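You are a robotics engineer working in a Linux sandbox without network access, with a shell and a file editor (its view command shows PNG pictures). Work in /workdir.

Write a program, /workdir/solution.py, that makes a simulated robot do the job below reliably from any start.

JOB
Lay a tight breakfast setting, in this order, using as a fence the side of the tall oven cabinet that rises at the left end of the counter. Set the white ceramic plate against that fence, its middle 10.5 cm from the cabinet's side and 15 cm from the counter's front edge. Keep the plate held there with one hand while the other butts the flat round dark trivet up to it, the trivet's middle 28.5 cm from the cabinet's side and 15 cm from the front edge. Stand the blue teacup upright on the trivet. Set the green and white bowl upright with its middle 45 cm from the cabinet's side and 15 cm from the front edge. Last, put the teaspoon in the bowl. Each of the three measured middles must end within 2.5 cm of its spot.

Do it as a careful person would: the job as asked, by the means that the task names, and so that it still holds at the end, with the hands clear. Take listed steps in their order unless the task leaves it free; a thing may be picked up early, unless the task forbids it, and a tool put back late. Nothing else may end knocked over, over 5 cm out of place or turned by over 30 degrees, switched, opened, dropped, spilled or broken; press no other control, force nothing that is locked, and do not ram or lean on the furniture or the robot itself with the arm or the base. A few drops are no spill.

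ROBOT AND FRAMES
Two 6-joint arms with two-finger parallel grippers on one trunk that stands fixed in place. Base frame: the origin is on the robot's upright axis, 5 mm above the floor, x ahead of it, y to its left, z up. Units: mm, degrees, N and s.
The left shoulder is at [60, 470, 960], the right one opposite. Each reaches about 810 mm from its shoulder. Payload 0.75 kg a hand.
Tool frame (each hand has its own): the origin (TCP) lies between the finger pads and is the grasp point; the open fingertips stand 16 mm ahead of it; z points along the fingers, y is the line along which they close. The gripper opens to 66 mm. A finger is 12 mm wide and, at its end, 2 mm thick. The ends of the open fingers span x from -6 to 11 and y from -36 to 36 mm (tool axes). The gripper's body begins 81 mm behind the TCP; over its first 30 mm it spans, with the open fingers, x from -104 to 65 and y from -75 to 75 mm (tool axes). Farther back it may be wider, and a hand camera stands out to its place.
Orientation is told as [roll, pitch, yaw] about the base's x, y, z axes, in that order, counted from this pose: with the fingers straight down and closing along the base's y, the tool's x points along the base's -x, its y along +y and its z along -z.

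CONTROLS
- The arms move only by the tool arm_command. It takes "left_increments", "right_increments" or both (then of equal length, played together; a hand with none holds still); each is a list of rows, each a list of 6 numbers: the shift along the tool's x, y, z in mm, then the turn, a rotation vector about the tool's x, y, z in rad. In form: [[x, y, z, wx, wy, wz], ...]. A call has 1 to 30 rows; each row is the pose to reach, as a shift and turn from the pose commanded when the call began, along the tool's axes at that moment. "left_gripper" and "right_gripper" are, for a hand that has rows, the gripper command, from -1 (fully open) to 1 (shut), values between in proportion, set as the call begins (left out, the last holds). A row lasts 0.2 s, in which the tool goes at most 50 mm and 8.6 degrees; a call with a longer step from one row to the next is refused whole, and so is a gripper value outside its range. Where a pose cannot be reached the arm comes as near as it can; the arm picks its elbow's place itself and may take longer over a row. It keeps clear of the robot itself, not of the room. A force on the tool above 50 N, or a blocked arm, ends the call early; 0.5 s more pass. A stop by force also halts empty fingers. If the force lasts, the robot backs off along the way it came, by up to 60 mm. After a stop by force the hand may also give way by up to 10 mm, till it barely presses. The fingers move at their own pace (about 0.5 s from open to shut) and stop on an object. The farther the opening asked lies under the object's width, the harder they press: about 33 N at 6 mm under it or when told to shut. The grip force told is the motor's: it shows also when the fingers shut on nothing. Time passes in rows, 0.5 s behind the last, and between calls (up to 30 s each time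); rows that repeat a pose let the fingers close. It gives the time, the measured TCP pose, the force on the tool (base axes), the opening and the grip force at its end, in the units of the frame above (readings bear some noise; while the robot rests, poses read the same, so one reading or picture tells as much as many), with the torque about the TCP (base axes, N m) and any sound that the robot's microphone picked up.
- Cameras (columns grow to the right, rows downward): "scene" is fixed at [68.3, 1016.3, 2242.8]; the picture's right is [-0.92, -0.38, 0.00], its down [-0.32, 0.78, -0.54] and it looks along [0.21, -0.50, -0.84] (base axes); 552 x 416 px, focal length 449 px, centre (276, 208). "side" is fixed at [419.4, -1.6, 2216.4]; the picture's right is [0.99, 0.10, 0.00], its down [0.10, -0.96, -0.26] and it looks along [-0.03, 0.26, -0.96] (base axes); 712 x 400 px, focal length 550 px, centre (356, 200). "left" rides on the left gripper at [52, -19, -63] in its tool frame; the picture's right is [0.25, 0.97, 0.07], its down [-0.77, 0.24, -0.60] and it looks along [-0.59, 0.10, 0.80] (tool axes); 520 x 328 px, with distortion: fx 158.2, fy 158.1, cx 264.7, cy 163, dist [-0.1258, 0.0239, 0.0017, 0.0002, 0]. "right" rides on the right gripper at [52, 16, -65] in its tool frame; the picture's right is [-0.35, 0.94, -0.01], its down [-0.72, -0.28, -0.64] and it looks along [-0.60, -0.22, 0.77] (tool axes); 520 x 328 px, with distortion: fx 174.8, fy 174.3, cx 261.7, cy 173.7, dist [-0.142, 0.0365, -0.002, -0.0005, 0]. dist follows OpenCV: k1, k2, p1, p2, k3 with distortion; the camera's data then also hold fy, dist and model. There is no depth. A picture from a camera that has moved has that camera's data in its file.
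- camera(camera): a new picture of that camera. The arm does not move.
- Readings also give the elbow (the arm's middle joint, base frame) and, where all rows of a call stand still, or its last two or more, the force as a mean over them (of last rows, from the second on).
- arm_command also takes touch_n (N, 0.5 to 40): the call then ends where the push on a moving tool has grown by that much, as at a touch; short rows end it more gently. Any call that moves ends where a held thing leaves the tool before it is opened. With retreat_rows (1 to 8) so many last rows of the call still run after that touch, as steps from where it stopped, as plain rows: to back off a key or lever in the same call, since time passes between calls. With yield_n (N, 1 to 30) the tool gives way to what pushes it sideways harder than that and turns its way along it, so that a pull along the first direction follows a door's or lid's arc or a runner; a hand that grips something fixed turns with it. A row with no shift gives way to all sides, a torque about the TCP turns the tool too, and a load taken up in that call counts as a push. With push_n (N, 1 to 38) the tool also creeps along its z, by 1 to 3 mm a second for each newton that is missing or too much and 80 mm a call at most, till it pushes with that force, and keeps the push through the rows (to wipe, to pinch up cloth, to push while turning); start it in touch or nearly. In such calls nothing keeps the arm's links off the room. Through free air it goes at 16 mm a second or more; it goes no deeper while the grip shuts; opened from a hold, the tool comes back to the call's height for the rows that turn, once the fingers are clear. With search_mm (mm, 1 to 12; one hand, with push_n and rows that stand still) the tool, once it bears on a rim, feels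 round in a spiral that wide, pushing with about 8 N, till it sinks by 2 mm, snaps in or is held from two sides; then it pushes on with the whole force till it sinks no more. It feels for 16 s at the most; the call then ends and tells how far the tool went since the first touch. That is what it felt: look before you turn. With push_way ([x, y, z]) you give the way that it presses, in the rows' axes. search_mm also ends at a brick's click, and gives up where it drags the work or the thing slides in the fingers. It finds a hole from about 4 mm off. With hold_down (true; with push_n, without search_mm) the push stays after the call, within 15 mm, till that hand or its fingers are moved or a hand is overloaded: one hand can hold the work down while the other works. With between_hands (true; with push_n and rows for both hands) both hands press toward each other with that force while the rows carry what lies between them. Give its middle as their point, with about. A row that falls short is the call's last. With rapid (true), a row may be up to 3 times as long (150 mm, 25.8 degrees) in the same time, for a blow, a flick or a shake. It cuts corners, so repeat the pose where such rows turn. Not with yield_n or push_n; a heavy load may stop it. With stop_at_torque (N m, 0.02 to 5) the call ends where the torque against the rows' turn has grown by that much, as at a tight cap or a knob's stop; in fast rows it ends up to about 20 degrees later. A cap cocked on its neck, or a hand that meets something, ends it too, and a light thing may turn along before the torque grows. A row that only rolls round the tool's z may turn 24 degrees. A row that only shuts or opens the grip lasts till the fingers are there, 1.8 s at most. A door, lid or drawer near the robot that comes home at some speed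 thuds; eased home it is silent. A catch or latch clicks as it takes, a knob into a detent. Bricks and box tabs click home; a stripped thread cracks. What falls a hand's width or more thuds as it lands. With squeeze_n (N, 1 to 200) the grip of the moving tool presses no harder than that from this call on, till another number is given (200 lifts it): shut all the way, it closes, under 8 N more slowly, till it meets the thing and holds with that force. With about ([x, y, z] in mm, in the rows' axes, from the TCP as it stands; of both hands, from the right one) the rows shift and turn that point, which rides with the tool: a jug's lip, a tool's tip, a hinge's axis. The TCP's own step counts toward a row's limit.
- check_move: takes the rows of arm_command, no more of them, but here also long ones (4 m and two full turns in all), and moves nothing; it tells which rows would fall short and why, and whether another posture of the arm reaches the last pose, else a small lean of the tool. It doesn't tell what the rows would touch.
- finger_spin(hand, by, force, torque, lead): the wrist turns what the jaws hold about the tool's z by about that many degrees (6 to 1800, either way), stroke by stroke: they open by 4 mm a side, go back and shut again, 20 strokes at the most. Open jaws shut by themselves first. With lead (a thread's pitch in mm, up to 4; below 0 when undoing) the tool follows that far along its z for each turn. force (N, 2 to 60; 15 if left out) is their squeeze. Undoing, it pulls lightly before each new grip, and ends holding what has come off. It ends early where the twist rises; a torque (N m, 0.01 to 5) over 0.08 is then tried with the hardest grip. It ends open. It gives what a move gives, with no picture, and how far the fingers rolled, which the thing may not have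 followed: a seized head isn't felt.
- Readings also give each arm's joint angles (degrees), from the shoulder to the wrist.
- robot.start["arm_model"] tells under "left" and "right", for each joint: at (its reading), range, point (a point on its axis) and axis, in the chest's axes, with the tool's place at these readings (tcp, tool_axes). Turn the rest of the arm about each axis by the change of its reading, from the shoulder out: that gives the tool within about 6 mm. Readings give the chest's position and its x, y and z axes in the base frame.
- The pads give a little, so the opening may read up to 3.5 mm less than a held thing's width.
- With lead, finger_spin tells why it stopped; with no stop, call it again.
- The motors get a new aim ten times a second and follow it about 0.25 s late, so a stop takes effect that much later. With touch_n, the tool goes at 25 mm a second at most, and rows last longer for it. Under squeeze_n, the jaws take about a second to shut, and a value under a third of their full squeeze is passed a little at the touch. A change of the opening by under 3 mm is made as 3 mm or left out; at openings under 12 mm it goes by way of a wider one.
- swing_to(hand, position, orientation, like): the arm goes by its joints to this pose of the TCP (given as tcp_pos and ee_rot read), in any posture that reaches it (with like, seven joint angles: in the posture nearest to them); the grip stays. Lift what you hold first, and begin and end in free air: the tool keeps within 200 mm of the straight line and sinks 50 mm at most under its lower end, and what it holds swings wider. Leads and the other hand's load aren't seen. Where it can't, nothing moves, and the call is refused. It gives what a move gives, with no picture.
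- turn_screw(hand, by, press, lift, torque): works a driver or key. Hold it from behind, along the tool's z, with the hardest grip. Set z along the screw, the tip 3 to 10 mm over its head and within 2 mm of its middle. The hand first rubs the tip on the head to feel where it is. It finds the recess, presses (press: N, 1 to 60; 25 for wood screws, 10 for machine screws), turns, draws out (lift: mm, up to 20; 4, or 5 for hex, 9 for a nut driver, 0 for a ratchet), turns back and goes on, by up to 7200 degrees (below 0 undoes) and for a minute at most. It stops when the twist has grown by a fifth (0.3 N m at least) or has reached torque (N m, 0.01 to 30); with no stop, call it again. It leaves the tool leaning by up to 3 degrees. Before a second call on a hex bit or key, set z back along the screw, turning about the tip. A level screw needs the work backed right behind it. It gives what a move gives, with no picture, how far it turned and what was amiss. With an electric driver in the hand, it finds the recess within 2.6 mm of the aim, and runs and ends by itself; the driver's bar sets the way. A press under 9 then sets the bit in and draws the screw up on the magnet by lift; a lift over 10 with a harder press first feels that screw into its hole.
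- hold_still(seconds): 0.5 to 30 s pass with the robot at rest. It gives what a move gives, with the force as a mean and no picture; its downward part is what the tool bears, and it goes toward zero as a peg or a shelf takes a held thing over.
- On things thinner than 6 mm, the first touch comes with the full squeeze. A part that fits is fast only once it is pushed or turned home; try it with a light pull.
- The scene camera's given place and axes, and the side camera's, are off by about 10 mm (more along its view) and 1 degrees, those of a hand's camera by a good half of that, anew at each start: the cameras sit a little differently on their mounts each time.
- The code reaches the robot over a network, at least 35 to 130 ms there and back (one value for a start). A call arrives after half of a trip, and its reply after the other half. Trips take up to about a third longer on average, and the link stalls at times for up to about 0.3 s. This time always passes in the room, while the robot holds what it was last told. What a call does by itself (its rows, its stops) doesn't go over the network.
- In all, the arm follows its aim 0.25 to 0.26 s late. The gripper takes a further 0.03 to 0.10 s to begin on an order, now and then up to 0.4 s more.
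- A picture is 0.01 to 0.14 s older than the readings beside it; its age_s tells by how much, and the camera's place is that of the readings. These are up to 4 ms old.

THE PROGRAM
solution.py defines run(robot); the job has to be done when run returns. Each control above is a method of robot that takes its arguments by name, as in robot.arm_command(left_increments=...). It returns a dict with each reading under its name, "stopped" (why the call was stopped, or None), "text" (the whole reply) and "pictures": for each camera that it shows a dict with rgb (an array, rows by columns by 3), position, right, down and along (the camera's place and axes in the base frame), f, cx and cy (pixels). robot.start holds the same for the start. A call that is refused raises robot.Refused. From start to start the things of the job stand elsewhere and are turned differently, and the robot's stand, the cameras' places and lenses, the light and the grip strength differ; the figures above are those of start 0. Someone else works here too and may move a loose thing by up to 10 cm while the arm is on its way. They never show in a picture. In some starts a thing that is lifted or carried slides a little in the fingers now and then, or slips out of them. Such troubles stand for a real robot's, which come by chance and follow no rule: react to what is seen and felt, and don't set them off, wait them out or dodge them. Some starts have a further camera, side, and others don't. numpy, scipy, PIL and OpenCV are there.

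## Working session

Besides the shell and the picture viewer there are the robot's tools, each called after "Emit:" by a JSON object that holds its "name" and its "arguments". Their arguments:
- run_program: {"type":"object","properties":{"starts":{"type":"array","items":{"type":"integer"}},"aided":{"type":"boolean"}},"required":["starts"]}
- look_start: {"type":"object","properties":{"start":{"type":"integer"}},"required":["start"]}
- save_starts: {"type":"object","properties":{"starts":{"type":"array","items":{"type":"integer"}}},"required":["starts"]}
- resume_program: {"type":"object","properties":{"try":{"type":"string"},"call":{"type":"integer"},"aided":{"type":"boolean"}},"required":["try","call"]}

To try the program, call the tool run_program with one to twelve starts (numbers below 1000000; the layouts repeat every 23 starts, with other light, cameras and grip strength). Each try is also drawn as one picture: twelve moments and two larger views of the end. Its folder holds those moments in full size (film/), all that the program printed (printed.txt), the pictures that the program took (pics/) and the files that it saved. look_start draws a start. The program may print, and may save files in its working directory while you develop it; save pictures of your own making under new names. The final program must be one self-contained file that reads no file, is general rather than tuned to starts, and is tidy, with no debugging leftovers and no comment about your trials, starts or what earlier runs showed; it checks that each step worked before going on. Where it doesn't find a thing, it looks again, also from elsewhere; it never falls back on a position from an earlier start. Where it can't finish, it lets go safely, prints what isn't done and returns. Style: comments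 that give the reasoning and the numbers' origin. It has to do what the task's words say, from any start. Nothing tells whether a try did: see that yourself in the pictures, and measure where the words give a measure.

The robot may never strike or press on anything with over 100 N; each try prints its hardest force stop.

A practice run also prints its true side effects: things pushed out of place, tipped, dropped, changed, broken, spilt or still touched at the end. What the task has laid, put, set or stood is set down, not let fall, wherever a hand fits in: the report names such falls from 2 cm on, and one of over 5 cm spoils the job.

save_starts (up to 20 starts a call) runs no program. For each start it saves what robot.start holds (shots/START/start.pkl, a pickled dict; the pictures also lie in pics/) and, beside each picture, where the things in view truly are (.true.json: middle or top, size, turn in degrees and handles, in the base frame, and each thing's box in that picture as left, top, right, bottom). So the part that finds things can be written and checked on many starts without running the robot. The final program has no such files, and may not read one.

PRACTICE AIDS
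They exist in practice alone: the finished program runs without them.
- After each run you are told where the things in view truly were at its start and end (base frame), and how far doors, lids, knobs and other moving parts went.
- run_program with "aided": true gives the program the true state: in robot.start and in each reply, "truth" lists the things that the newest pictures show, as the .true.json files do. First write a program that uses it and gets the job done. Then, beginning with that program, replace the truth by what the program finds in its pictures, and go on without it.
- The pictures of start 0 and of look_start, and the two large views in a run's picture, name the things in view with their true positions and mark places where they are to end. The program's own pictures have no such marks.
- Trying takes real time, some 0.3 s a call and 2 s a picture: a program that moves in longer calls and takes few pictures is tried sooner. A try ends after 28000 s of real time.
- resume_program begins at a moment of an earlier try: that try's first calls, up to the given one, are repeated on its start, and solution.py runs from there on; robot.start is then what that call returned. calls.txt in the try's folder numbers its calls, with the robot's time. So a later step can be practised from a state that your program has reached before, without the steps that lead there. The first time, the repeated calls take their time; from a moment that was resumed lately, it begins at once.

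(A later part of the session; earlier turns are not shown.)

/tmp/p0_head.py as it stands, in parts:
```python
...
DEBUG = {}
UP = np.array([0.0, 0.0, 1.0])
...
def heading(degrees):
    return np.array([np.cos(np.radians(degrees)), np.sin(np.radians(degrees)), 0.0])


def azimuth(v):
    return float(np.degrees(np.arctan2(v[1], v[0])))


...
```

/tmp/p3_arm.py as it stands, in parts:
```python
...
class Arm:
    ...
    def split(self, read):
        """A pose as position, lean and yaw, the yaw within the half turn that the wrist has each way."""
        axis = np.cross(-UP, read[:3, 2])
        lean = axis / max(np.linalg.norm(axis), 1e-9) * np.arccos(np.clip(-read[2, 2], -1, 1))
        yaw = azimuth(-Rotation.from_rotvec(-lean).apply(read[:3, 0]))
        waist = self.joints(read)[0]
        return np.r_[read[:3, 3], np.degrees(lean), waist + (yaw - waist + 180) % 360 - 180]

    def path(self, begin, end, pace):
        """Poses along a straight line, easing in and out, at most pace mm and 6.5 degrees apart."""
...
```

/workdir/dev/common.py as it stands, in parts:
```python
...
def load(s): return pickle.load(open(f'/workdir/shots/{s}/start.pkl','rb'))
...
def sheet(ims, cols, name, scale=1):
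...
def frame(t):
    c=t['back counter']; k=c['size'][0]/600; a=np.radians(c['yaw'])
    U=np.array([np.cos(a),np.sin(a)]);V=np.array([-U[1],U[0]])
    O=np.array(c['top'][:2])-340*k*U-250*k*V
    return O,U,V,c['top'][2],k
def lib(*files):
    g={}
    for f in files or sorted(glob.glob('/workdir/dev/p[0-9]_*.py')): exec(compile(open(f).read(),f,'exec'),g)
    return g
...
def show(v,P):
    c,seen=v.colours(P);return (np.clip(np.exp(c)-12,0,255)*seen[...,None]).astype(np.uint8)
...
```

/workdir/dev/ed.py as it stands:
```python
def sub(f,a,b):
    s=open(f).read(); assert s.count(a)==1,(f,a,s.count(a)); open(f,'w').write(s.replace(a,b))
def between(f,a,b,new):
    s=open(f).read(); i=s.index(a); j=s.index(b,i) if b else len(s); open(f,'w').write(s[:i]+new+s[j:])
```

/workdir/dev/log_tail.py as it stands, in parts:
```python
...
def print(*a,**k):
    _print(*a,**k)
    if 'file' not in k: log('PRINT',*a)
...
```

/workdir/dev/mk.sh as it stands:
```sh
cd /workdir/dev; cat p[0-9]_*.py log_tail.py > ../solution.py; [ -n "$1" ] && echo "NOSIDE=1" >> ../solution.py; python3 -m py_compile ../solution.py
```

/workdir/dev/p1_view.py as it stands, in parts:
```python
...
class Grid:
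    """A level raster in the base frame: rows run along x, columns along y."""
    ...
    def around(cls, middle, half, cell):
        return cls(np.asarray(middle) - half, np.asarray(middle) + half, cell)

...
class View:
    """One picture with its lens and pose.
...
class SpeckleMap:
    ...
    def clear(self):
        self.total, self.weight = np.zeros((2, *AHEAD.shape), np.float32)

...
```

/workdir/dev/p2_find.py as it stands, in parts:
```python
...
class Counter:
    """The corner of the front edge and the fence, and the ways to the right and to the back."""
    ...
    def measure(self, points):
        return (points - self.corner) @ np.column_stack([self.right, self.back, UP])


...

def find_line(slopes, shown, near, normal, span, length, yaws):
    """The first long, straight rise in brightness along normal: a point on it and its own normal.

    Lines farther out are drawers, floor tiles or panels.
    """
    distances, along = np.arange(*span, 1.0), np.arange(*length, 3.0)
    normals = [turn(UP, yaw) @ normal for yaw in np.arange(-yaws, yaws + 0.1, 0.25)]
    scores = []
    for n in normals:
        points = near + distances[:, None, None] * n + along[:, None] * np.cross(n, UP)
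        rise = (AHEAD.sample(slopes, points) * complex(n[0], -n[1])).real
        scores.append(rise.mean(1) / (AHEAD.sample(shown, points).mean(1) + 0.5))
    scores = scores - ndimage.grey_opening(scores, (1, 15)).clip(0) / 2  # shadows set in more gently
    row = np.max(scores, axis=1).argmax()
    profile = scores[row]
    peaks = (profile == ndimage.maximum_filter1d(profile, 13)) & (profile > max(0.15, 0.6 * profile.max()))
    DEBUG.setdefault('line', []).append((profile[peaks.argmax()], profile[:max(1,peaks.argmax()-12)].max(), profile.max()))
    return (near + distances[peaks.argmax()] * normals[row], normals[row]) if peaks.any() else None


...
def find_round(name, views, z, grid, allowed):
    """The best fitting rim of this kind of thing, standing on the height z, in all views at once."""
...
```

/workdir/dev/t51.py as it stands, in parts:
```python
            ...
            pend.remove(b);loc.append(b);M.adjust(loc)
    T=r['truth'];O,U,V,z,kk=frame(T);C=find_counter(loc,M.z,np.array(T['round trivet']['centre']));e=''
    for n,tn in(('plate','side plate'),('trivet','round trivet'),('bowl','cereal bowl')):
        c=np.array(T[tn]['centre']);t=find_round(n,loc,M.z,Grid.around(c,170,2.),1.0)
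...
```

```bash
cd /workdir/dev && cat > t54.py <<'EOF'
from common import *
import sys,time,os
cv2.setNumThreads(1)
G=lib();globals().update(G)
def mk(x):
    v=View.__new__(View);v.__dict__.update(x);v.rgb=v.rgb.astype(np.float32);return v
cache=pickle.load(open('rounds.pkl','rb')) if os.path.exists('rounds.pkl') else {}
fl=G['find_line'];calls=[]
def spy(*a,**k):
    r=fl(*a,**k);calls.append(r);return r
G['find_line']=spy
E=[];ims=[]
for f in (0,1):
  for d,ds,zz,T in pickle.load(open(f'loc{f}.pkl','rb')):
    key=d.split('start')[1].replace(' ','')
    if sys.argv[1:] and key not in sys.argv[1:]: continue
    loc=[mk(x) for x in ds];O,U,V,z,kk=frame(T)
    if d not in cache: cache[d]=[find_round(n,loc,zz,Grid.around(np.array(T[tn]['centre']),170,2.),1.0).place for n,tn in(('plate','side plate'),('trivet','round trivet'),('bowl','cereal bowl'))]
    calls.clear();DEBUG['line']=[]
    C=G['find_counter'](loc,zz,np.array(T['round trivet']['centre']));e=[]
    if C is None: print(key,'NONE');continue
    for p,tn in zip(cache[d],('side plate','round trivet','cereal bowl')):
        c=np.array(T[tn]['centre']);e.append(C.measure(p)[:2]-[(c[:2]-O)@U,(c[:2]-O)@V])
    E.append(e)
    a,b=np.array(T['side plate']['centre']),np.array(T['cereal bowl']['centre'])
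    yawerr=(azimuth(C.measure(cache[d][2])-C.measure(cache[d][0]))-azimuth([(b-a)[:2]@U,(b-a)[:2]@V]))
    print(f'{key:5}',''.join(v.name[:2][-1 if v.name[0]=='s' else 0] for v in loc).ljust(8),*np.round(e),f'yaw {yawerr:.1f}','|',*[f'{C.measure(c[0])[:2].round()} {(azimuth(c[1])-azimuth(C.back)+45)%90-45:.2f}' if c else None for c in calls],np.round(DEBUG['line'],2).tolist() if 0 else '')
    if sys.argv[1:]:
        u,v=np.meshgrid(np.arange(-50,900,1.),np.arange(35,-35,-.7));Pt=C.corner+u[...,None]*C.right+v[...,None]*C.back
        for w in loc:
            im=show(w,Pt).copy();im[50,::8]=(255,0,0);im[::4,50]=(255,0,0);ims.append(im)
if ims: sheet(ims,1,'o.png')
E=np.array(E);print('mean',*E.mean(0),'sd',*E.std(0),'max',*np.abs(E-E.mean(0)).max(0))
pickle.dump(cache,open('rounds.pkl','wb'))
EOF
time python3 t54.py
```

```text
1ns   rcrll    [-8. -4.] [ -7. -10.] [ -4. -10.] yaw -0.6 | [476. -27.] -1.25 [476.  -6.] 0.00 [0. 2.] -1.00 
1s    rrllic   [ 3. -2.] [ 5. -6.] [ 6. -5.] yaw -0.3 | [487. -25.] -1.25 [487.  -4.] 0.00 [0. 2.] -0.75 
2ns   llcr     [-2. -3.] [ 1. -3.] [-4. -1.] yaw 0.2 | [480.  -6.] 0.00 [480.  -0.] 0.00 [0. 2.] -0.25 
2s    liclr    [-1. -1.] [ 1. -2.] [-3. -0.] yaw 0.1 | [480.  -6.] -0.25 [480.  -0.] -0.00 [0. 2.] -0.25 
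15ns  rrcll    [5. 3.] [10. -2.] [ 8. -8.] yaw -1.5 | [492. -10.] -1.50 [492.  -7.] -0.00 [-0.  2.] -1.00 
15s   rrllic   [ 3. -0.] [ 8. -0.] [ 7. -2.] yaw -0.1 | [493.  -7.] -0.25 [493.  -0.] -0.00 [0. 2.] -0.25 
3ns   rcrll    [-5. -0.] [-5. -1.] [-12.  -3.] yaw -0.4 | [477.  -5.] 0.00 [477.   2.] 0.00 [0. 2.] 0.00 
3s    rrllic   [-5. -2.] [-6. -4.] [-12.  -6.] yaw -0.6 | [476.  -8.] -0.25 [476.  -0.] 0.00 [0. 2.] -0.25 
5ns   llcl     [-3. -3.] [-7. -7.] [-4. -6.] yaw -0.4 | [496.  -9.] -0.25 [496.  -2.] -0.00 [-0.  2.] -0.50 
8ns   rcrll    [ 2. -5.] [ 6. -7.] [ 1. -7.] yaw -0.3 | [489. -12.] 0.75 [489.  -4.] 0.00 [-0.  2.] -0.75 
8s    rrllic   [-0. -4.] [ 2. -5.] [-5. -6.] yaw -0.4 | [484. -10.] 0.25 [484.  -2.] 0.00 [-0.  2.] -0.50 
6ns   rrclll   [ 1. -0.] [ 4. -3.] [ 1. -0.] yaw 0.0 | [488.  -8.] -0.75 [488.  -0.] 0.00 [0. 2.] -0.25 
14ns  llclll   [-0. -1.] [ 2. -4.] [ 1. -2.] yaw -0.2 | [482.  -7.] -0.25 [482.  -0.] 0.00 [0. 2.] -0.25 
19ns  rrcll    [ 1. -7.] [ -2. -13.] [  2. -10.] yaw -0.3 | [532. -15.] -0.75 [532.  -5.] 0.00 [0. 2.] -0.75 
21ns  rcrll    [ 0. -3.] [ 2. -4.] [ 2. -3.] yaw 0.0 | [492. -12.] 1.25 [492.  -2.] 0.00 [-0.  2.] -0.50 
9ns   rrcll    [-4. -1.] [-3. -4.] [-10.  -3.] yaw -0.4 | [483.  -9.] 0.75 [483.  -0.] 0.00 [-0.  2.] -0.25 
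16ns  lcll     [1. 3.] [3. 2.] [5. 8.] yaw 0.7 | [498.  -5.] 0.00 [498.   2.] 0.00 [0. 2.] 0.00 
16s   licll    [3. 2.] [6. 0.] [8. 4.] yaw 0.4 | [499.  -7.] -0.25 [499.  -0.] 0.00 [0. 2.] -0.25 
12ns  rcrll    [ 2. -0.] [ 1. -3.] [ 5. -2.] yaw -0.2 | [512.  -9.] -0.25 [512.  -2.] 0.00 [0. 2.] -0.50 
12s   rrlicl   [1. 0.] [-0. -1.] [3. 0.] yaw 0.0 | [510.  -8.] -0.25 [510.  -0.] 0.00 [-0.  2.] -0.25 
18ns  rcrll    [5. 3.] [11. -1.] [12.  1.] yaw -0.1 | [495.  -8.] 0.00 [495.  -0.] 0.00 [-0.  2.] -0.25 
18s   rrllic   [3. 0.] [ 6. -1.] [4. 1.] yaw 0.1 | [489.  -9.] -0.25 [489.  -0.] 0.00 [-0.  2.] -0.25 
4ns   rcrll    [2. 2.] [ 8. -2.] [ 8. -2.] yaw -0.5 | [491.  -7.] -0.25 [491.  -0.] 0.00 [-0.  2.] -0.25 
4s    rrllic   [3. 2.] [ 6. -2.] [ 5. -4.] yaw -0.7 | [489.  -7.] -0.25 [489.  -0.] -0.00 [-0.  2.] -0.25 
7ns   rcrll    [-3.  4.] [-5.  1.] [-4. -0.] yaw -0.5 | [508.  -4.] 0.00 [508.   2.] 0.00 [-0.  2.] 0.00 
7s    rrllic   [-2.  3.] [-4.  1.] [-1.  0.] yaw -0.3 | [510.  -6.] 0.00 [510.   2.] 0.00 [-0.  2.] 0.00 
11ns  rcrll    [-1. -2.] [-0. -5.] [-4. -5.] yaw -0.4 | [485.  -8.] 0.25 [485.  -2.] -0.00 [0. 2.] -0.50 
13ns  rrcll    [2. 3.] [7. 2.] [5. 5.] yaw 0.3 | [492.  -6.] 0.00 [492.   2.] 0.00 [0. 2.] 0.00 
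13s   rrllic   [0. 2.] [4. 3.] [3. 7.] yaw 0.9 | [489.  -6.] 0.00 [489.   2.] 0.00 [0. 2.] 0.00 
17ns  llclll   [-1. -1.] [ 0. -3.] [-3.  2.] yaw 0.4 | [487.  -8.] -0.25 [487.  -0.] 0.00 [0. 2.] -0.25 
17s   lllllic  [-1.  1.] [ 1. -1.] [-2.  4.] yaw 0.3 | [487.  -5.] -0.25 [487.   2.] 0.00 [0. 2.] 0.00 
20ns  rcrll    [-2.  1.] [-2. -1.] [-3.  1.] yaw -0.0 | [480.  -9.] -0.75 [480.   2.] 0.00 [0. 2.] 0.00 
22ns  rcrll    [-5.  4.] [-5.  1.] [-4.  2.] yaw -0.2 | [475.  -6.] 0.75 [475.   4.] 0.00 [0. 2.] 0.25 
22s   rrllic   [-0.  4.] [-0.  1.] [2. 1.] yaw -0.3 | [480.  -7.] 0.75 [480.   2.] 0.00 [0. 2.] 0.00 
mean [-0.2 -0.1] [ 1.4 -2.5] [ 0.4 -1.4] sd [3.  2.7] [4.8 3.4] [5.7 4.3] max [8.3 7. ] [ 9.3 10.2] [12.9  9.5]
real	1m17.974s
user	1m16.547s
sys	0m1.608s
```

```bash
cd /workdir/dev && mkdir -p bak24 && cp p*_*.py bak24/ && python3 - <<'EOF'
from ed import *
between('p2_find.py',"    # The light band's outer end shows best","# Rim radius and height.",'''    def lines(outer, play):
        edge = find_line(slopes, shown, *outer, (-26, 4), (-250, 450), play) or (outer[0] - 7 * outer[1], outer[1])
        return edge, find_line(-slopes, shown, edge[0], np.cross(edge[1], UP), (200, 750), (0, 330), play)

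    # The light band's outer end shows best, but with the front face it lies up to 15 mm too far out.
    outer = find_line(-slopes, shown, np.r_[trivet[:2], z], heading(180), (0, 260), (-250, 450), 14)
    edge, fence = lines(outer, 2) if outer else (None, None)
    if fence is None:
        return None
    # Any one of the three lines may be a degree off: seek the two again in the middle one's direction.
    back = heading(np.median([azimuth(-outer[1]), azimuth(-edge[1]), azimuth(fence[1]) - 90]))
    edge, fence = lines((edge[0] - 9 * back, -back), 0)
    return fence and Counter(fence[0] - 2 * back, np.cross(back, UP), back)


''')
EOF
cat ed.py; sed -n '/^def find_counter/,/^RIMS/p' p2_find.py; python3 t54.py | cut -c1-200
```

```text
def sub(f,a,b):
    s=open(f).read(); assert s.count(a)==1,(f,a,s.count(a)); open(f,'w').write(s.replace(a,b))
def between(f,a,b,new):
    s=open(f).read(); i=s.index(a); j=s.index(b,i) if b else len(s); open(f,'w').write(s[:i]+new+s[j:])
def find_counter(views, z, trivet):
    """The front edge is where its light chamfer begins; the fence where the top turns dark."""
    slopes, shown = np.zeros(AHEAD.shape, complex), np.zeros(AHEAD.shape)
    for view in views:
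        colours, seen = view.colours(AHEAD.points(z))
        seen = cv2.erode(seen * (1 - darkness(blur(colours, 2) - view.white)), disc(2))
        slope = slope_of(blur(colours.mean(2), 0.9))
        slopes += seen * slope / np.hypot(np.abs(slope), 0.04)
        shown += seen
    def lines(outer, play):
        edge = find_line(slopes, shown, *outer, (-26, 4), (-250, 450), play) or (outer[0] - 7 * outer[1], outer[1])
        return edge, find_line(-slopes, shown, edge[0], np.cross(edge[1], UP), (200, 750), (0, 330), play)

    # The light band's outer end shows best, but with the front face it lies up to 15 mm too far out.
    outer = find_line(-slopes, shown, np.r_[trivet[:2], z], heading(180), (0, 260), (-250, 450), 14)
    edge, fence = lines(outer, 2) if outer else (None, None)
    if fence is None:
        return None
    # Any one of the three lines may be a degree off: seek the two again in the middle one's direction.
    back = heading(np.median([azimuth(-outer[1]), azimuth(-edge[1]), azimuth(fence[1]) - 90]))
    edge, fence = lines((edge[0] - 9 * back, -back), 0)
    return fence and Counter(fence[0] - 2 * back, np.cross(back, UP), back)


# Rim radius and height. Bowls come in several sizes, about 0.91 times as high as their radius.
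RIMS = {"plate": [(r, 20.0) for r in (95.0, 97.0, 99.0, 101.0, 103.0)],
1ns   rcrll    [-12.   6.] [-9.  4.] [-6. 10.] yaw 0.6 | [476. -13.] 0.00 [476.   8.] 1.25 [-1. 10.] -0.25 [476.   2.] 0.00 [-0.  2.] 0.00 
1s    rrllic   [1. 4.] [3. 2.] [5. 7.] yaw 0.4 | [487. -17.] -0.50 [487.   4.] 0.75 [0. 4.] 0.00 [487.   2.] 0.00 [-0.  2.] 0.00 
2ns   llcr     [-2. -0.] [ 1. -1.] [-4.  1.] yaw 0.2 | [480.  -4.] 0.00 [480.   2.] 0.00 [0. 4.] -0.25 [480.   2.] 0.00 [0. 2.] 0.00 
2s    liclr    [-2.  0.] [0. 1.] [-3.  3.] yaw 0.3 | [480.  -4.] 0.00 [480.   2.] 0.25 [0. 2.] 0.00 [480.   2.] 0.00 [0. 2.] 0.00 
15ns  rrcll    [3. 2.] [10.  3.] [8. 2.] yaw 0.0 | [494.  -5.] 0.00 [494.  -2.] 1.50 [-0. -2.] 0.00 [494.   2.] 0.00 [0. 2.] 0.00 
15s   rrllic   [2. 1.] [8. 2.] [6. 1.] yaw 0.1 | [493.  -5.] 0.00 [493.   2.] 0.25 [0. 2.] 0.00 [493.   2.] 0.00 [0. 2.] 0.00 
3ns   rcrll    [-5. -0.] [-5. -1.] [-12.  -3.] yaw -0.4 | [477.  -5.] 0.00 [477.   2.] 0.00 [0. 2.] 0.00 [477.   2.] 0.00 [0. 2.] 0.00 
3s    rrllic   [-6. -1.] [-6. -2.] [-13.  -3.] yaw -0.4 | [476.  -6.] 0.00 [476.   2.] 0.25 [0. 2.] 0.00 [476.   2.] 0.00 [0. 2.] 0.00 
5ns   llcl     [-5.  3.] [-8. -1.] [-6.  2.] yaw -0.2 | [495.  -3.] 0.00 [495.   4.] 0.25 [-1.  6.] -0.25 [495.   2.] 0.00 [0. 2.] 0.00 
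8ns   rcrll    [0. 2.] [ 4. -1.] [-1. -0.] yaw -0.3 | [487.  -6.] 0.75 [487.   2.] 0.00 [-2.  8.] -0.75 [487.   2.] 0.00 [-0.  2.] 0.00 
8s    rrllic   [-1.  1.] [ 1. -1.] [-6. -2.] yaw -0.4 | [483.  -6.] 0.25 [483.   2.] 0.00 [-1.  6.] -0.50 [483.   2.] 0.00 [-0.  2.] 0.00 
6ns   rrclll   [0. 1.] [ 4. -0.] [1. 3.] yaw 0.3 | [488.  -6.] -0.50 [488.   2.] 0.25 [-0.  2.] 0.00 [488.   2.] 0.00 [-0.  2.] 0.00 
14ns  llclll   [-1.  2.] [ 2. -1.] [0. 2.] yaw 0.0 | [482.  -4.] -0.00 [482.   3.] 0.25 [0. 3.] 0.00 [482.   2.] -0.00 [0. 2.] 0.00 
19ns  rrcll    [-1.  1.] [-4. -2.] [0. 4.] yaw 0.5 | [532.  -4.] 0.00 [532.   6.] 0.75 [-0.  6.] 0.00 [532.   2.] 0.00 [-0.  2.] 0.00 
21ns  rcrll    [-2.  2.] [0. 0.] [-0.  2.] yaw 0.0 | [490.  -8.] 1.25 [490.   2.] 0.00 [-2.  6.] -0.50 [490.   2.] 0.00 [-0.  2.] 0.00 
9ns   rrcll    [-4.  1.] [-3. -1.] [-10.  -1.] yaw -0.4 | [483.  -7.] 0.75 [483.   2.] 0.00 [0. 4.] -0.25 [483.   2.] 0.00 [-0.  2.] 0.00 
16ns  lcll     [1. 3.] [3. 2.] [5. 8.] yaw 0.7 | [498.  -5.] 0.00 [498.   2.] 0.00 [0. 2.] 0.00 [498.   2.] 0.00 [0. 2.] 0.00 
16s   licll    [3. 4.] [5. 3.] [7. 8.] yaw 0.6 | [499.  -4.] -0.00 [499.   3.] 0.25 [0. 3.] 0.00 [499.   2.] 0.00 [0. 2.] 0.00 
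12ns  rcrll    [1. 3.] [-0.  1.] [4. 3.] yaw 0.1 | [511.  -5.] 0.00 [511.   2.] 0.25 [-1.  4.] -0.25 [511.   2.] 0.00 [-0.  2.] 0.00 
12s   rrlicl   [0. 3.] [-1.  2.] [3. 4.] yaw 0.3 | [510.  -5.] 0.00 [510.   3.] 0.25 [0. 3.] 0.00 [510.   2.] 0.00 [0. 2.] 0.00 
18ns  rcrll    [4. 5.] [10.  1.] [11.  3.] yaw -0.1 | [494.  -6.] 0.00 [494.   2.] 0.00 [-1.  4.] -0.25 [494.   2.] 0.00 [-0.  2.] 0.00 
18s   rrllic   [2. 2.] [6. 1.] [4. 4.] yaw 0.3 | [489.  -7.] 0.00 [489.   2.] 0.25 [-0.  2.] 0.00 [489.   2.] 0.00 [-0.  2.] 0.00 
4ns   rcrll    [2. 5.] [7. 1.] [7. 2.] yaw -0.3 | [491.  -4.] -0.00 [491.   3.] 0.25 [0. 3.] 0.00 [491.   2.] -0.00 [-0.  2.] 0.00 
4s    rrllic   [2. 4.] [6. 1.] [4. 0.] yaw -0.4 | [489.  -4.] 0.00 [489.   3.] 0.25 [0. 3.] 0.00 [489.   2.] 0.00 [-0.  2.] 0.00 
7ns   rcrll    [-3.  4.] [-5.  1.] [-4. -0.] yaw -0.5 | [508.  -4.] 0.00 [508.   2.] 0.00 [-0.  2.] 0.00 [508.   2.] 0.00 [-0.  2.] 0.00 
7s    rrllic   [-2.  3.] [-4.  1.] [-1.  0.] yaw -0.3 | [510.  -6.] 0.00 [510.   2.] 0.00 [-0.  2.] 0.00 [510.   2.] 0.00 [-0.  2.] 0.00 
11ns  rcrll    [-3.  2.] [-2. -1.] [-6. -1.] yaw -0.4 | [483.  -4.] 0.25 [483.   2.] -0.00 [-2.  6.] -0.50 [483.   2.] -0.00 [0. 2.] 0.00 
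13ns  rrcll    [2. 3.] [7. 2.] [5. 5.] yaw 0.3 | [492.  -6.] 0.00 [492.   2.] 0.00 [0. 2.] 0.00 [492.   2.] 0.00 [0. 2.] 0.00 
13s   rrllic   [0. 2.] [4. 3.] [3. 7.] yaw 0.9 | [489.  -6.] 0.00 [489.   2.] 0.00 [0. 2.] 0.00 [489.   2.] 0.00 [0. 2.] 0.00 
17ns  llclll   [-2.  0.] [ 0. -1.] [-3.  5.] yaw 0.6 | [487.  -6.] 0.00 [487.   2.] 0.25 [-0.  2.] 0.00 [487.   2.] 0.00 [-0.  2.] 0.00 
17s   lllllic  [-1.  1.] [ 1. -1.] [-2.  4.] yaw 0.3 | [487.  -5.] -0.25 [487.   2.] 0.00 [0. 2.] 0.00 [487.   2.] 0.00 [0. 2.] 0.00 
20ns  rcrll    [-2.  1.] [-2. -1.] [-3.  1.] yaw -0.0 | [480.  -9.] -0.75 [480.   2.] 0.00 [0. 2.] 0.00 [480.   2.] 0.00 [0. 2.] 0.00 
22ns  rcrll    [-4.  3.] [-5. -1.] [-4. -1.] yaw -0.5 | [475.  -8.] 0.50 [475.   2.] -0.25 [-0.  2.] 0.00 [475.   2.] 0.00 [-0.  2.] 0.00 
22s   rrllic   [-0.  4.] [-0.  1.] [2. 1.] yaw -0.3 | [480.  -7.] 0.75 [480.   2.] 0.00 [-0.  2.] 0.00 [480.   2.] 0.00 [0. 2.] 0.00 
mean [-1.   2.2] [0.8 0.5] [-0.2  2.4] sd [3.  1.6] [4.8 1.6] [5.7 3.1] max [10.7  3.9] [9.7 4. ] [12.6  7.9]
```

```bash
cd /workdir/dev && python3 - <<'EOF'
from ed import *
sub('p2_find.py',"Counter(fence[0] - 2 * back, np.cross(back, UP), back)","Counter(fence[0], np.cross(back, UP), back)")
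sub('p2_find.py',"        shown += seen\n    def lines","        shown += seen\n\n    def lines")
EOF
(python3 t21.py 0 > a0.txt & python3 t21.py 1 > a1.txt; wait); cut -c1-220 a0.txt a1.txt; sh mk.sh 1
```

```text
0 | l c32 40/-30>40/-97 | l c16 0/-62>0/-101 | l c2 8/20>8/-6  | l c5 20/32>20/-8  | l c20 30/70>2/7  | 2s
1 | l c10 45/-29>45/-51 | r c23 0/39>50/35 | r c63 60/-13>60/-23  | r c5 21/-2>21/-35  | r c33 45/74>19/12  | 2s
2 | l c11 45/-22>45/-38 | r c19 0/40>30/31 | r c25 45/47>45/17  | r c10 22/-21>22/-6  | r c36 10/-30>33/-4  | 3s
3 | l c10 45/-26>45/-45 | r c15 0/34>15/24 | r c19 40/-16>40/-37  | r c8 20/-10>20/-12  | r c52 10/22>36/8  | 3s
4 | l c11 45/-17>45/-30 | r c22 10/46>30/40 | r c26 45/8>45/-13  | r c4 20/-1>20/-29  | r c76 15/2>41/-5  | 3s
5 | l c29 45/108>45/47 | l c17 0/-66>5/-103 | l c18 26/-53>26/-81  | l c5 20/31>20/-13  | l c7 10/11>22/-4  | 2s
6 | l c16 45/-17>45/-46 | r c22 0/18>50/16 | l c33 55/-19>55/-36  | r c12 25/23>25/19  | r c41 15/111>40/122  | 2s
7 | l c11 45/-32>45/-64 | r c28 0/38>50/8 | l c22 45/10>45/11  | r c15 22/78>22/46  | r c123 40/4>40/-6 [700. 100.]r c41 15/3>34/-70  | 6s
8 | l c13 45/-43>45/-69 | r c23 0/31>50/28 | r c158 50/25>50/6 [420. 150.]l c18 40/17>40/2  | r c13 22/-10>22/25  | r c87 35/-3>35/-6 [700. 100.]r c22 5/-3>30/-44  | 5s
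9 | l c11 45/-21>45/-38 | r c25 10/42>40/26 | r c47 60/41>60/19  | r c5 21/-6>21/-35  | r c44 35/-50>25/-56  | 2s
10 | l c11 45/-16>45/-28 | r c18 10/40>20/32 | r c30 55/13>55/-7  | r c9 21/-1>21/-15  | r c26 10/-28>31/-15  | 2s
11 | l c11 45/-25>45/-47 | r c23 15/31>40/29 | l c27 50/25>50/35  | r c12 22/29>22/12  | r c52 20/88>34/97  | 2s
12 | l c10 45/-24>45/-38 | r c12 0/39>0/21 | r c13 31/-6>31/-29  | r c6 21/-17>21/-38  | r c9 10/-36>22/-48  | 2s
13 | l c10 45/-22>45/-39 | r c30 15/31>40/26 | r c47 60/8>60/-17  | r c13 25/36>25/19  | r c49 15/-104>36/-119  | 2s
14 | l c22 45/-17>45/-64 | l c15 0/-60>0/-89 | l c7 21/21>21/2  | l c5 20/37>20/10  | l c91 35/-2>35/15 [620. 100.]l c8 5/12>27/-8  | 3s
15 | l c11 45/-18>45/-30 | r c21 15/44>25/38 | r c29 55/6>55/-17  | r c4 20/2>20/-27  | r c117 30/118>42/100  | 2s
16 | l c22 45/-2>45/-69 | l c14 0/-50>0/-85 | l c5 12/-2>12/-9  | l c5 20/44>20/8  | l c56 25/-56>28/-8  | 2s
17 | l c32 40/-25>40/-92 | l c15 0/-61>0/-99 | l c3 8/13>8/-14  | l c5 20/29>20/-7  | l c28 30/32>2/2  | 2s
18 | l c10 45/-34>45/-58 | r c20 0/34>40/28 | r c38 60/47>60/22  | r c11 25/9>25/1  | r c100 30/156>56/127  | 3s
19 | l c10 45/-22>45/-40 | r c21 5/46>35/35 | r c28 50/-4>50/-31  | r c10 21/-17>21/7  | r c64 45/8>14/1  | 2s
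20 | l c10 45/-36>45/-61 | r c20 0/33>40/28 | r c40 60/8>60/-14  | r c11 25/0>25/3  | r c36 20/65>28/58  | 2s
21 | l c10 45/-26>45/-47 | r c21 0/37>40/31 | r c33 60/29>60/6  | r c11 21/32>21/14  | r c29 10/59>29/84  | 2s
22 | l c11 45/-24>45/-41 | r c19 10/35>25/29 | r c22 45/-15>45/-38  | r c5 20/3>20/-29  | r c65 25/59>30/17  | 2s
0 | l c31 40/-30>40/-97 | l c16 0/-62>0/-101 | l c2 8/20>8/-6  | l c5 20/32>20/-8  | l c20 30/70>2/7  | 2s
1 | l c10 45/-29>45/-51 | r c23 0/39>50/35 | r c77 60/49>60/21  | r c5 21/-2>21/-35  | r c34 45/74>19/12  | 2s
2 | l c11 45/-22>45/-38 | r c18 0/40>25/30 | r c24 45/34>45/5  | r c10 20/-12>20/3  | r c28 10/-28>31/-3  | 2s
3 | l c10 45/-26>45/-45 | r c17 0/34>25/25 | r c22 45/-17>45/-39  | r c10 22/2>22/-16  | r c69 15/23>41/8  | 3s
4 | l c10 45/-17>45/-30 | r c21 10/46>30/40 | r c26 50/20>50/-1  | r c4 20/-1>20/-29  | r c82 25/3>25/6 [700. 100.]r c5 5/5>27/-4  | 3s
5 | l c29 40/106>40/49 | l c17 0/-66>5/-103 | l c19 26/-53>26/-81  | l c5 20/31>20/-13  | l c7 10/11>22/-4  | 2s
6 | l c16 45/-17>45/-46 | r c22 0/18>50/16 | l c35 55/-19>55/-36  | r c12 20/41>20/37  | r c41 15/111>40/122  | 3s
7 | l c11 45/-32>45/-64 | r c26 0/38>50/8 | l c24 45/22>45/25  | r c14 21/73>21/43  | r c123 35/3>35/-6 [700. 100.]r c32 10/0>33/-56  | 5s
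8 | l c12 45/-43>45/-69 | r c23 0/31>50/28 | r c158 50/-22>50/-41 [420. 150.]l c22 45/17>45/3  | r c13 25/40>25/20  | r c87 35/-3>35/-6 [700. 100.]r c23 5/-2>31/-44  | 5s
9 | l c11 45/-21>45/-38 | r c24 10/42>45/39 | r c45 60/41>60/19  | r c5 21/-6>21/-35  | r c48 40/-52>26/-42  | 2s
10 | l c11 45/-16>45/-28 | r c18 10/40>15/31 | r c30 55/-9>55/-29  | r c8 20/-11>20/-10  | r c27 10/-28>31/-15  | 2s
11 | l c10 45/-25>45/-47 | r c22 15/31>35/28 | l c29 50/25>50/35  | r c11 22/17>22/1  | r c40 15/89>31/80  | 2s
12 | l c11 45/-24>45/-38 | r c13 0/39>5/22 | r c13 31/-18>31/-41  | r c6 20/-8>20/-29  | r c10 10/-36>22/-48  | 2s
13 | l c11 45/-22>45/-39 | r c29 15/31>40/26 | r c44 60/8>60/-17  | r c13 20/54>20/37  | r c48 15/-104>36/-119  | 2s
14 | l c21 45/-17>45/-64 | l c15 0/-60>0/-89 | l c8 21/10>21/-10  | l c4 20/37>20/10  | l c94 40/-2>40/16 [620. 100.]l c10 0/12>26/-9  | 3s
15 | l c11 45/-18>45/-30 | r c22 15/44>30/39 | r c30 55/19>55/-4  | r c4 20/2>20/-27  | r c124 30/118>42/100  | 2s
16 | l c23 45/-2>45/-69 | l c14 0/-50>0/-85 | l c5 12/-2>12/-9  | l c5 21/42>21/7  | l c49 20/-58>27/-13  | 2s
17 | l c28 40/-25>40/-92 | l c15 0/-61>0/-99 | l c3 8/11>8/-23  | l c4 20/29>20/-7  | l c27 30/32>2/2  | 2s
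18 | l c11 45/-34>45/-58 | r c21 0/34>45/29 | r c53 60/47>60/22  | r c12 21/58>21/27  | r c99 30/156>56/110  | 3s
19 | l c11 45/-22>45/-40 | r c21 5/46>35/35 | r c30 55/-4>55/-32  | r c10 22/-6>22/2  | r c63 45/8>14/1  | 2s
20 | l c10 45/-36>45/-61 | r c21 0/33>45/28 | r c50 60/8>60/-14  | r c12 25/26>25/8  | r c39 20/65>28/75  | 2s
21 | l c10 45/-26>45/-47 | r c20 0/37>40/31 | r c35 60/16>60/13  | r c12 25/24>25/6  | r c31 15/60>25/87  | 2s
22 | l c11 45/-24>45/-41 | r c18 10/35>20/28 | r c21 40/29>40/6  | r c5 20/3>20/-29  | r c58 25/59>30/17  | 2s
```

Emit:
{"name": "run_program", "arguments": {"starts": [19,20,1,9,13,8,6,10], "aided": true}}

```text
start 19: the program ran to its end; ended at 447 s after 288 calls; force stops 0; side effects: none; picture: runs/025_start19/film.png
truly, at the start (base frame, mm): side plate middle [463.0, 94.0, 934.0], turned -89.0 degrees; back counter top [563.0, 55.0, 924.0], turned -89.0 degrees; round trivet middle [426.0, -142.0, 928.0], turned 177.0 degrees; teacup middle [600.0, -84.0, 955.0], turned 173.0 degrees; cereal bowl middle [426.0, -364.0, 959.0], turned -22.0 degrees; teaspoon middle [622.0, -225.0, 931.0], turned 29.0 degrees; microwave stop button middle [314.0, 610.0, 1250.0], slid to -0.0 (shut 0.0, open 2.0); microwave timer dial middle [305.0, 580.0, 1325.0], turned to 0.0 degrees (shut 0.0, open 300.0); oven temperature dial middle [300.0, 516.0, 952.0], turned to 0.0 degrees (shut 0.0, open 280.0); microwave door middle [325.0, 877.0, 1318.0], turned to 0.0 degrees (shut 0.0, open 95.0); lid middle [635.0, -309.0, 1049.0], turned -125.0 degrees; honey jar middle [635.0, -309.0, 988.0], turned -125.0 degrees; tissue box middle [470.0, -527.0, 1000.0], turned -71.0 degrees
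truly, at the end (base frame, mm): side plate middle [466.0, 296.0, 934.0], turned -94.0 degrees; back counter top [563.0, 55.0, 924.0], turned -89.0 degrees; round trivet middle [467.0, 120.0, 928.0], turned 172.0 degrees; teacup middle [456.0, 112.0, 965.0], turned -154.0 degrees; cereal bowl middle [463.0, -57.0, 959.0], turned -22.0 degrees; teaspoon middle [444.0, -75.0, 971.0], turned 49.0 degrees; oven temperature dial middle [300.0, 516.0, 952.0], turned to 0.0 degrees (shut 0.0, open 280.0); microwave timer dial middle [305.0, 580.0, 1325.0], turned to 0.0 degrees (shut 0.0, open 300.0); tissue box middle [470.0, -527.0, 1000.0], turned -71.0 degrees
truly, parts that move: microwave stop button slides from 0 (shut) to 2 (open) mm: -0 at the start, -0 to -0 on the way, -0 at the end; microwave timer dial turns from 0 (shut) to 300 (open) degrees: 0 at the start, 0 to 0 on the way, 0 at the end; oven temperature dial turns from 0 (shut) to 280 (open) degrees: 0 at the start, 0 to 0 on the way, 0 at the end; microwave door turns from 0 (shut) to 95 (open) degrees: 0 at the start, 0 to 0 on the way, 0 at the end; second back drawer slides from 0 (shut) to 380 (open) mm: 0 at the start, 0 to 0 on the way, 0 at the end; first back drawer slides from 0 (shut) to 380 (open) mm: 0 at the start, 0 to 0 on the way, 0 at the end
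Setback: the plate is no longer seen where it was.
The setting is laid.

start 20: the program ran to its end; ended at 356 s after 217 calls; force stops 0; side effects: none; picture: runs/025_start20/film.png
truly, at the start (base frame, mm): side plate middle [522.0, 89.0, 920.0], turned -95.0 degrees; back counter top [618.0, 40.0, 910.0], turned -95.0 degrees; round trivet middle [456.0, -94.0, 914.0], turned -95.0 degrees; teacup middle [623.0, -82.0, 941.0], turned -108.0 degrees; cereal bowl middle [393.0, -348.0, 942.0], turned -1.0 degrees; teaspoon middle [624.0, -254.0, 916.0], turned 80.0 degrees; microwave start button middle [418.0, 557.0, 1236.0], slid to -0.0 (shut 0.0, open 2.0); oven temperature dial middle [401.0, 525.0, 938.0], turned to 0.0 degrees (shut 0.0, open 280.0); tissue box middle [445.0, -517.0, 988.0], turned -85.0 degrees
truly, at the end (base frame, mm): side plate middle [532.0, 291.0, 920.0], turned -98.0 degrees; back counter top [618.0, 40.0, 910.0], turned -95.0 degrees; round trivet middle [521.0, 107.0, 914.0], turned -94.0 degrees; teacup middle [531.0, 108.0, 951.0], turned -122.0 degrees; cereal bowl middle [517.0, -65.0, 942.0], turned 1.0 degrees; teaspoon middle [536.0, -82.0, 954.0], turned 143.0 degrees; oven temperature dial middle [401.0, 525.0, 938.0], turned to 0.0 degrees (shut 0.0, open 280.0); tissue box middle [445.0, -517.0, 988.0], turned -85.0 degrees
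truly, parts that move: microwave start button slides from 0 (shut) to 2 (open) mm: -0 at the start, -0 to -0 on the way, -0 at the end; oven temperature dial turns from 0 (shut) to 280 (open) degrees: 0 at the start, 0 to 0 on the way, 0 at the end; second back drawer slides from 0 (shut) to 380 (open) mm: 40.9 at the start, 40.9 to 40.9 on the way, 40.9 at the end; first back drawer slides from 0 (shut) to 380 (open) mm: 0 at the start, 0 to 0 on the way, 0 at the end; microwave timer dial turns from 0 (shut) to 300 (open) degrees: 0 at the start, 0 to 0 on the way, 0 at the end
The setting is laid.

start 1: the program ran to its end; ended at 363 s after 241 calls; force stops 0; side effects: none; picture: runs/025_start1/film.png
truly, at the start (base frame, mm): side plate middle [514.0, 114.0, 931.0], turned -89.0 degrees; back counter top [615.0, 76.0, 921.0], turned -89.0 degrees; round trivet middle [468.0, -75.0, 925.0], turned -89.0 degrees; teacup middle [688.0, -75.0, 952.0], turned 98.0 degrees; cereal bowl middle [461.0, -330.0, 952.0], turned 94.0 degrees; teaspoon middle [609.0, -229.0, 927.0], turned 83.0 degrees; microwave stop button middle [362.0, 629.0, 1247.0], slid to -0.0 (shut 0.0, open 2.0); microwave start button middle [363.0, 569.0, 1247.0], slid to -0.0 (shut 0.0, open 2.0); microwave timer dial middle [354.0, 599.0, 1322.0], turned to 0.0 degrees (shut 0.0, open 300.0); oven temperature dial middle [349.0, 536.0, 949.0], turned to 0.0 degrees (shut 0.0, open 280.0); microwave door middle [371.0, 896.0, 1314.0], turned to 0.0 degrees (shut 0.0, open 95.0)
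truly, at the end (base frame, mm): side plate middle [513.0, 319.0, 931.0], turned -95.0 degrees; back counter top [615.0, 76.0, 921.0], turned -89.0 degrees; round trivet middle [511.0, 140.0, 925.0], turned -92.0 degrees; teacup middle [510.0, 162.0, 962.0], turned 88.0 degrees; cereal bowl middle [514.0, -31.0, 952.0], turned 100.0 degrees; teaspoon middle [535.0, -43.0, 964.0], turned 143.0 degrees; microwave start button middle [363.0, 569.0, 1247.0], slid to -0.0 (shut 0.0, open 2.0); oven temperature dial middle [349.0, 536.0, 949.0], turned to 0.0 degrees (shut 0.0, open 280.0); microwave timer dial middle [354.0, 599.0, 1322.0], turned to 0.0 degrees (shut 0.0, open 300.0); microwave stop button middle [362.0, 629.0, 1247.0], slid to -0.0 (shut 0.0, open 2.0)
truly, parts that move: microwave stop button slides from 0 (shut) to 2 (open) mm: -0 at the start, -0 to -0 on the way, -0 at the end; microwave start button slides from 0 (shut) to 2 (open) mm: -0 at the start, -0 to -0 on the way, -0 at the end; microwave timer dial turns from 0 (shut) to 300 (open) degrees: 0 at the start, 0 to 0 on the way, 0 at the end; oven temperature dial turns from 0 (shut) to 280 (open) degrees: 0 at the start, 0 to 0 on the way, 0 at the end; microwave door turns from 0 (shut) to 95 (open) degrees: 0 at the start, 0 to 0 on the way, 0 at the end; second back drawer slides from 0 (shut) to 380 (open) mm: 62.9 at the start, 62.9 to 62.9 on the way, 62.9 at the end; first back drawer slides from 0 (shut) to 380 (open) mm: 26.8 at the start, 26.8 to 26.8 on the way, 26.8 at the end
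Setback: the spoon is no longer seen where it was.
The setting is laid.

start 9: the program ran to its end; ended at 525 s after 359 calls; force stops 0; side effects: none; picture: runs/025_start9/film.png
truly, at the start (base frame, mm): side plate middle [499.0, 114.0, 926.0], turned -84.0 degrees; back counter top [603.0, 85.0, 916.0], turned -84.0 degrees; round trivet middle [469.0, -78.0, 920.0], turned -84.0 degrees; teacup middle [631.0, -36.0, 947.0], turned -97.0 degrees; cereal bowl middle [485.0, -291.0, 951.0], turned 24.0 degrees; teaspoon middle [658.0, -164.0, 923.0], turned -14.0 degrees; oven temperature dial middle [296.0, 520.0, 944.0], turned to 0.0 degrees (shut 0.0, open 280.0); microwave door middle [287.0, 881.0, 1309.0], turned to 0.0 degrees (shut 0.0, open 95.0)
truly, at the end (base frame, mm): side plate middle [481.0, 319.0, 926.0], turned -88.0 degrees; back counter top [603.0, 85.0, 916.0], turned -84.0 degrees; round trivet middle [498.0, 141.0, 920.0], turned -86.0 degrees; teacup middle [508.0, 135.0, 957.0], turned -78.0 degrees; cereal bowl middle [520.0, -43.0, 951.0], turned 25.0 degrees; teaspoon middle [492.0, -48.0, 964.0], turned -3.0 degrees; oven temperature dial middle [296.0, 520.0, 944.0], turned to 0.0 degrees (shut 0.0, open 280.0)
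truly, parts that move: oven temperature dial turns from 0 (shut) to 280 (open) degrees: 0 at the start, 0 to 0 on the way, 0 at the end; microwave door turns from 0 (shut) to 95 (open) degrees: 0 at the start, 0 to 0 on the way, 0 at the end; second back drawer slides from 0 (shut) to 380 (open) mm: 0 at the start, 0 to 0 on the way, 0 at the end; first back drawer slides from 0 (shut) to 380 (open) mm: 0 at the start, 0 to 0 on the way, 0 at the end
Setback: the trivet is nowhere to be seen.
Setback: the trivet is nowhere to be seen.
Setback: the trivet has not come along with the fingers.
The setting is laid.

start 13: the program ran to its end; ended at 380 s after 264 calls; force stops 0; side effects: teaspoon was dropped, not set down; teaspoon was let fall 7 cm into its place; picture: runs/025_start13/film.png
truly, at the start (base frame, mm): side plate middle [507.0, 111.0, 927.0], turned -84.0 degrees; back counter top [611.0, 81.0, 917.0], turned -84.0 degrees; round trivet middle [475.0, -80.0, 922.0], turned -84.0 degrees; teacup middle [657.0, -63.0, 948.0], turned 4.0 degrees; cereal bowl middle [467.0, -275.0, 953.0], turned 93.0 degrees; teaspoon middle [597.0, -189.0, 924.0], turned -79.0 degrees; oven temperature dial middle [310.0, 519.0, 945.0], turned to 0.0 degrees (shut 0.0, open 280.0); tissue box middle [579.0, -459.0, 976.0], turned -44.0 degrees
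truly, at the end (base frame, mm): side plate middle [489.0, 315.0, 927.0], turned -84.0 degrees; back counter top [611.0, 81.0, 917.0], turned -84.0 degrees; round trivet middle [502.0, 135.0, 922.0], turned -87.0 degrees; teacup middle [516.0, 136.0, 958.0], turned 11.0 degrees; cereal bowl middle [524.0, -37.0, 953.0], turned 90.0 degrees; teaspoon middle [512.0, -14.0, 966.0], turned -64.0 degrees; oven temperature dial middle [310.0, 519.0, 945.0], turned to 0.0 degrees (shut 0.0, open 280.0)
truly, parts that move: oven temperature dial turns from 0 (shut) to 280 (open) degrees: 0 at the start, 0 to 0 on the way, 0 at the end; second back drawer slides from 0 (shut) to 380 (open) mm: 0 at the start, 0 to 0 on the way, 0 at the end; first back drawer slides from 0 (shut) to 380 (open) mm: 0 at the start, 0 to 0 on the way, 0 at the end; microwave timer dial turns from 0 (shut) to 300 (open) degrees: 0 at the start, 0 to 0 on the way, 0 at the end
Setback: the bowl is no longer seen where it was.
Setback: the right arm was stopped in row 12 (right hand): the held thing left the tool.
Setback: the spoon is not between the fingers.
The setting is laid.

start 8: the program ran to its end; ended at 446 s after 306 calls; force stops 0; side effects: none; picture: runs/025_start8/film.png
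truly, at the start (base frame, mm): side plate middle [550.0, 97.0, 932.0], turned -97.0 degrees; back counter top [644.0, 45.0, 922.0], turned -97.0 degrees; round trivet middle [477.0, -83.0, 927.0], turned -97.0 degrees; teacup middle [677.0, -129.0, 953.0], turned -154.0 degrees; cereal bowl middle [463.0, -307.0, 957.0], turned -102.0 degrees; teaspoon middle [641.0, -235.0, 929.0], turned -160.0 degrees; oven temperature dial middle [445.0, 538.0, 950.0], turned to 0.0 degrees (shut 0.0, open 280.0); lid middle [691.0, -347.0, 1050.0], turned -88.0 degrees; tissue box middle [489.0, -497.0, 981.0], turned -108.0 degrees
truly, at the end (base frame, mm): side plate middle [576.0, 300.0, 932.0], turned -98.0 degrees; back counter top [644.0, 45.0, 922.0], turned -97.0 degrees; round trivet middle [554.0, 122.0, 927.0], turned -96.0 degrees; teacup middle [550.0, 105.0, 963.0], turned -142.0 degrees; cereal bowl middle [534.0, -59.0, 957.0], turned -89.0 degrees; teaspoon middle [565.0, -58.0, 971.0], turned 169.0 degrees; oven temperature dial middle [445.0, 538.0, 950.0], turned to 0.0 degrees (shut 0.0, open 280.0)
truly, parts that move: oven temperature dial turns from 0 (shut) to 280 (open) degrees: 0 at the start, 0 to 0 on the way, 0 at the end; second back drawer slides from 0 (shut) to 380 (open) mm: 0 at the start, 0 to 0 on the way, 0 at the end; first back drawer slides from 0 (shut) to 380 (open) mm: 0 at the start, 0 to 0 on the way, 0 at the end
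The setting is laid.

start 6: the program ran to its end; ended at 373 s after 231 calls; force stops 0; side effects: none; picture: runs/025_start6/film.png
truly, at the start (base frame, mm): side plate middle [456.0, 185.0, 922.0], turned -96.0 degrees; back counter top [551.0, 135.0, 913.0], turned -96.0 degrees; round trivet middle [386.0, 4.0, 917.0], turned -96.0 degrees; teacup middle [601.0, -29.0, 943.0], turned 16.0 degrees; cereal bowl middle [331.0, -219.0, 945.0], turned -116.0 degrees; teaspoon middle [541.0, -116.0, 919.0], turned 152.0 degrees; lid middle [584.0, -270.0, 1030.0], turned -105.0 degrees; tissue box middle [339.0, -426.0, 993.0], turned -93.0 degrees; honey jar middle [584.0, -270.0, 973.0], turned -105.0 degrees
truly, at the end (base frame, mm): side plate middle [479.0, 389.0, 922.0], turned -97.0 degrees; back counter top [551.0, 135.0, 913.0], turned -96.0 degrees; round trivet middle [459.0, 219.0, 917.0], turned -100.0 degrees; teacup middle [467.0, 221.0, 954.0], turned 32.0 degrees; cereal bowl middle [447.0, 33.0, 945.0], turned -89.0 degrees; teaspoon middle [473.0, 40.0, 957.0], turned -146.0 degrees; tissue box middle [339.0, -426.0, 993.0], turned -93.0 degrees; lid middle [584.0, -270.0, 1030.0], turned -105.0 degrees
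truly, parts that move: second back drawer slides from 0 (shut) to 380 (open) mm: 0 at the start, 0 to 0 on the way, 0 at the end; first back drawer slides from 0 (shut) to 380 (open) mm: 0 at the start, 0 to 0 on the way, 0 at the end; oven temperature dial turns from 0 (shut) to 280 (open) degrees: 0 at the start, 0 to 0 on the way, 0 at the end
Setback: the bowl is no longer seen where it was.
The setting is laid.

start 10: the program ran to its end; ended at 315 s after 226 calls; force stops 0; side effects: none; picture: runs/025_start10/film.png
truly, at the start (base frame, mm): side plate middle [458.0, 45.0, 903.0], turned -87.0 degrees; back counter top [558.0, 11.0, 893.0], turned -87.0 degrees; round trivet middle [418.0, -141.0, 897.0], turned -87.0 degrees; teacup middle [631.0, -1.0, 923.0], turned 82.0 degrees; cereal bowl middle [418.0, -328.0, 924.0], turned -62.0 degrees; teaspoon middle [598.0, -228.0, 899.0], turned 174.0 degrees; oven temperature dial middle [283.0, 455.0, 920.0], turned to 0.0 degrees (shut 0.0, open 280.0); tissue box middle [503.0, -543.0, 970.0], turned -101.0 degrees
truly, at the end (base frame, mm): side plate middle [453.0, 247.0, 903.0], turned -88.0 degrees; back counter top [558.0, 11.0, 893.0], turned -87.0 degrees; round trivet middle [461.0, 73.0, 897.0], turned -85.0 degrees; teacup middle [464.0, 82.0, 933.0], turned 87.0 degrees; cereal bowl middle [475.0, -111.0, 924.0], turned -60.0 degrees; teaspoon middle [498.0, -103.0, 936.0], turned -158.0 degrees
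truly, parts that move: oven temperature dial turns from 0 (shut) to 280 (open) degrees: 0 at the start, 0 to 0 on the way, 0 at the end; second back drawer slides from 0 (shut) to 373 (open) mm: 0 at the start, 0 to 0 on the way, 0 at the end; first back drawer slides from 0 (shut) to 373 (open) mm: 0 at the start, 0 to 0 on the way, 0 at the end
The setting is laid.
```

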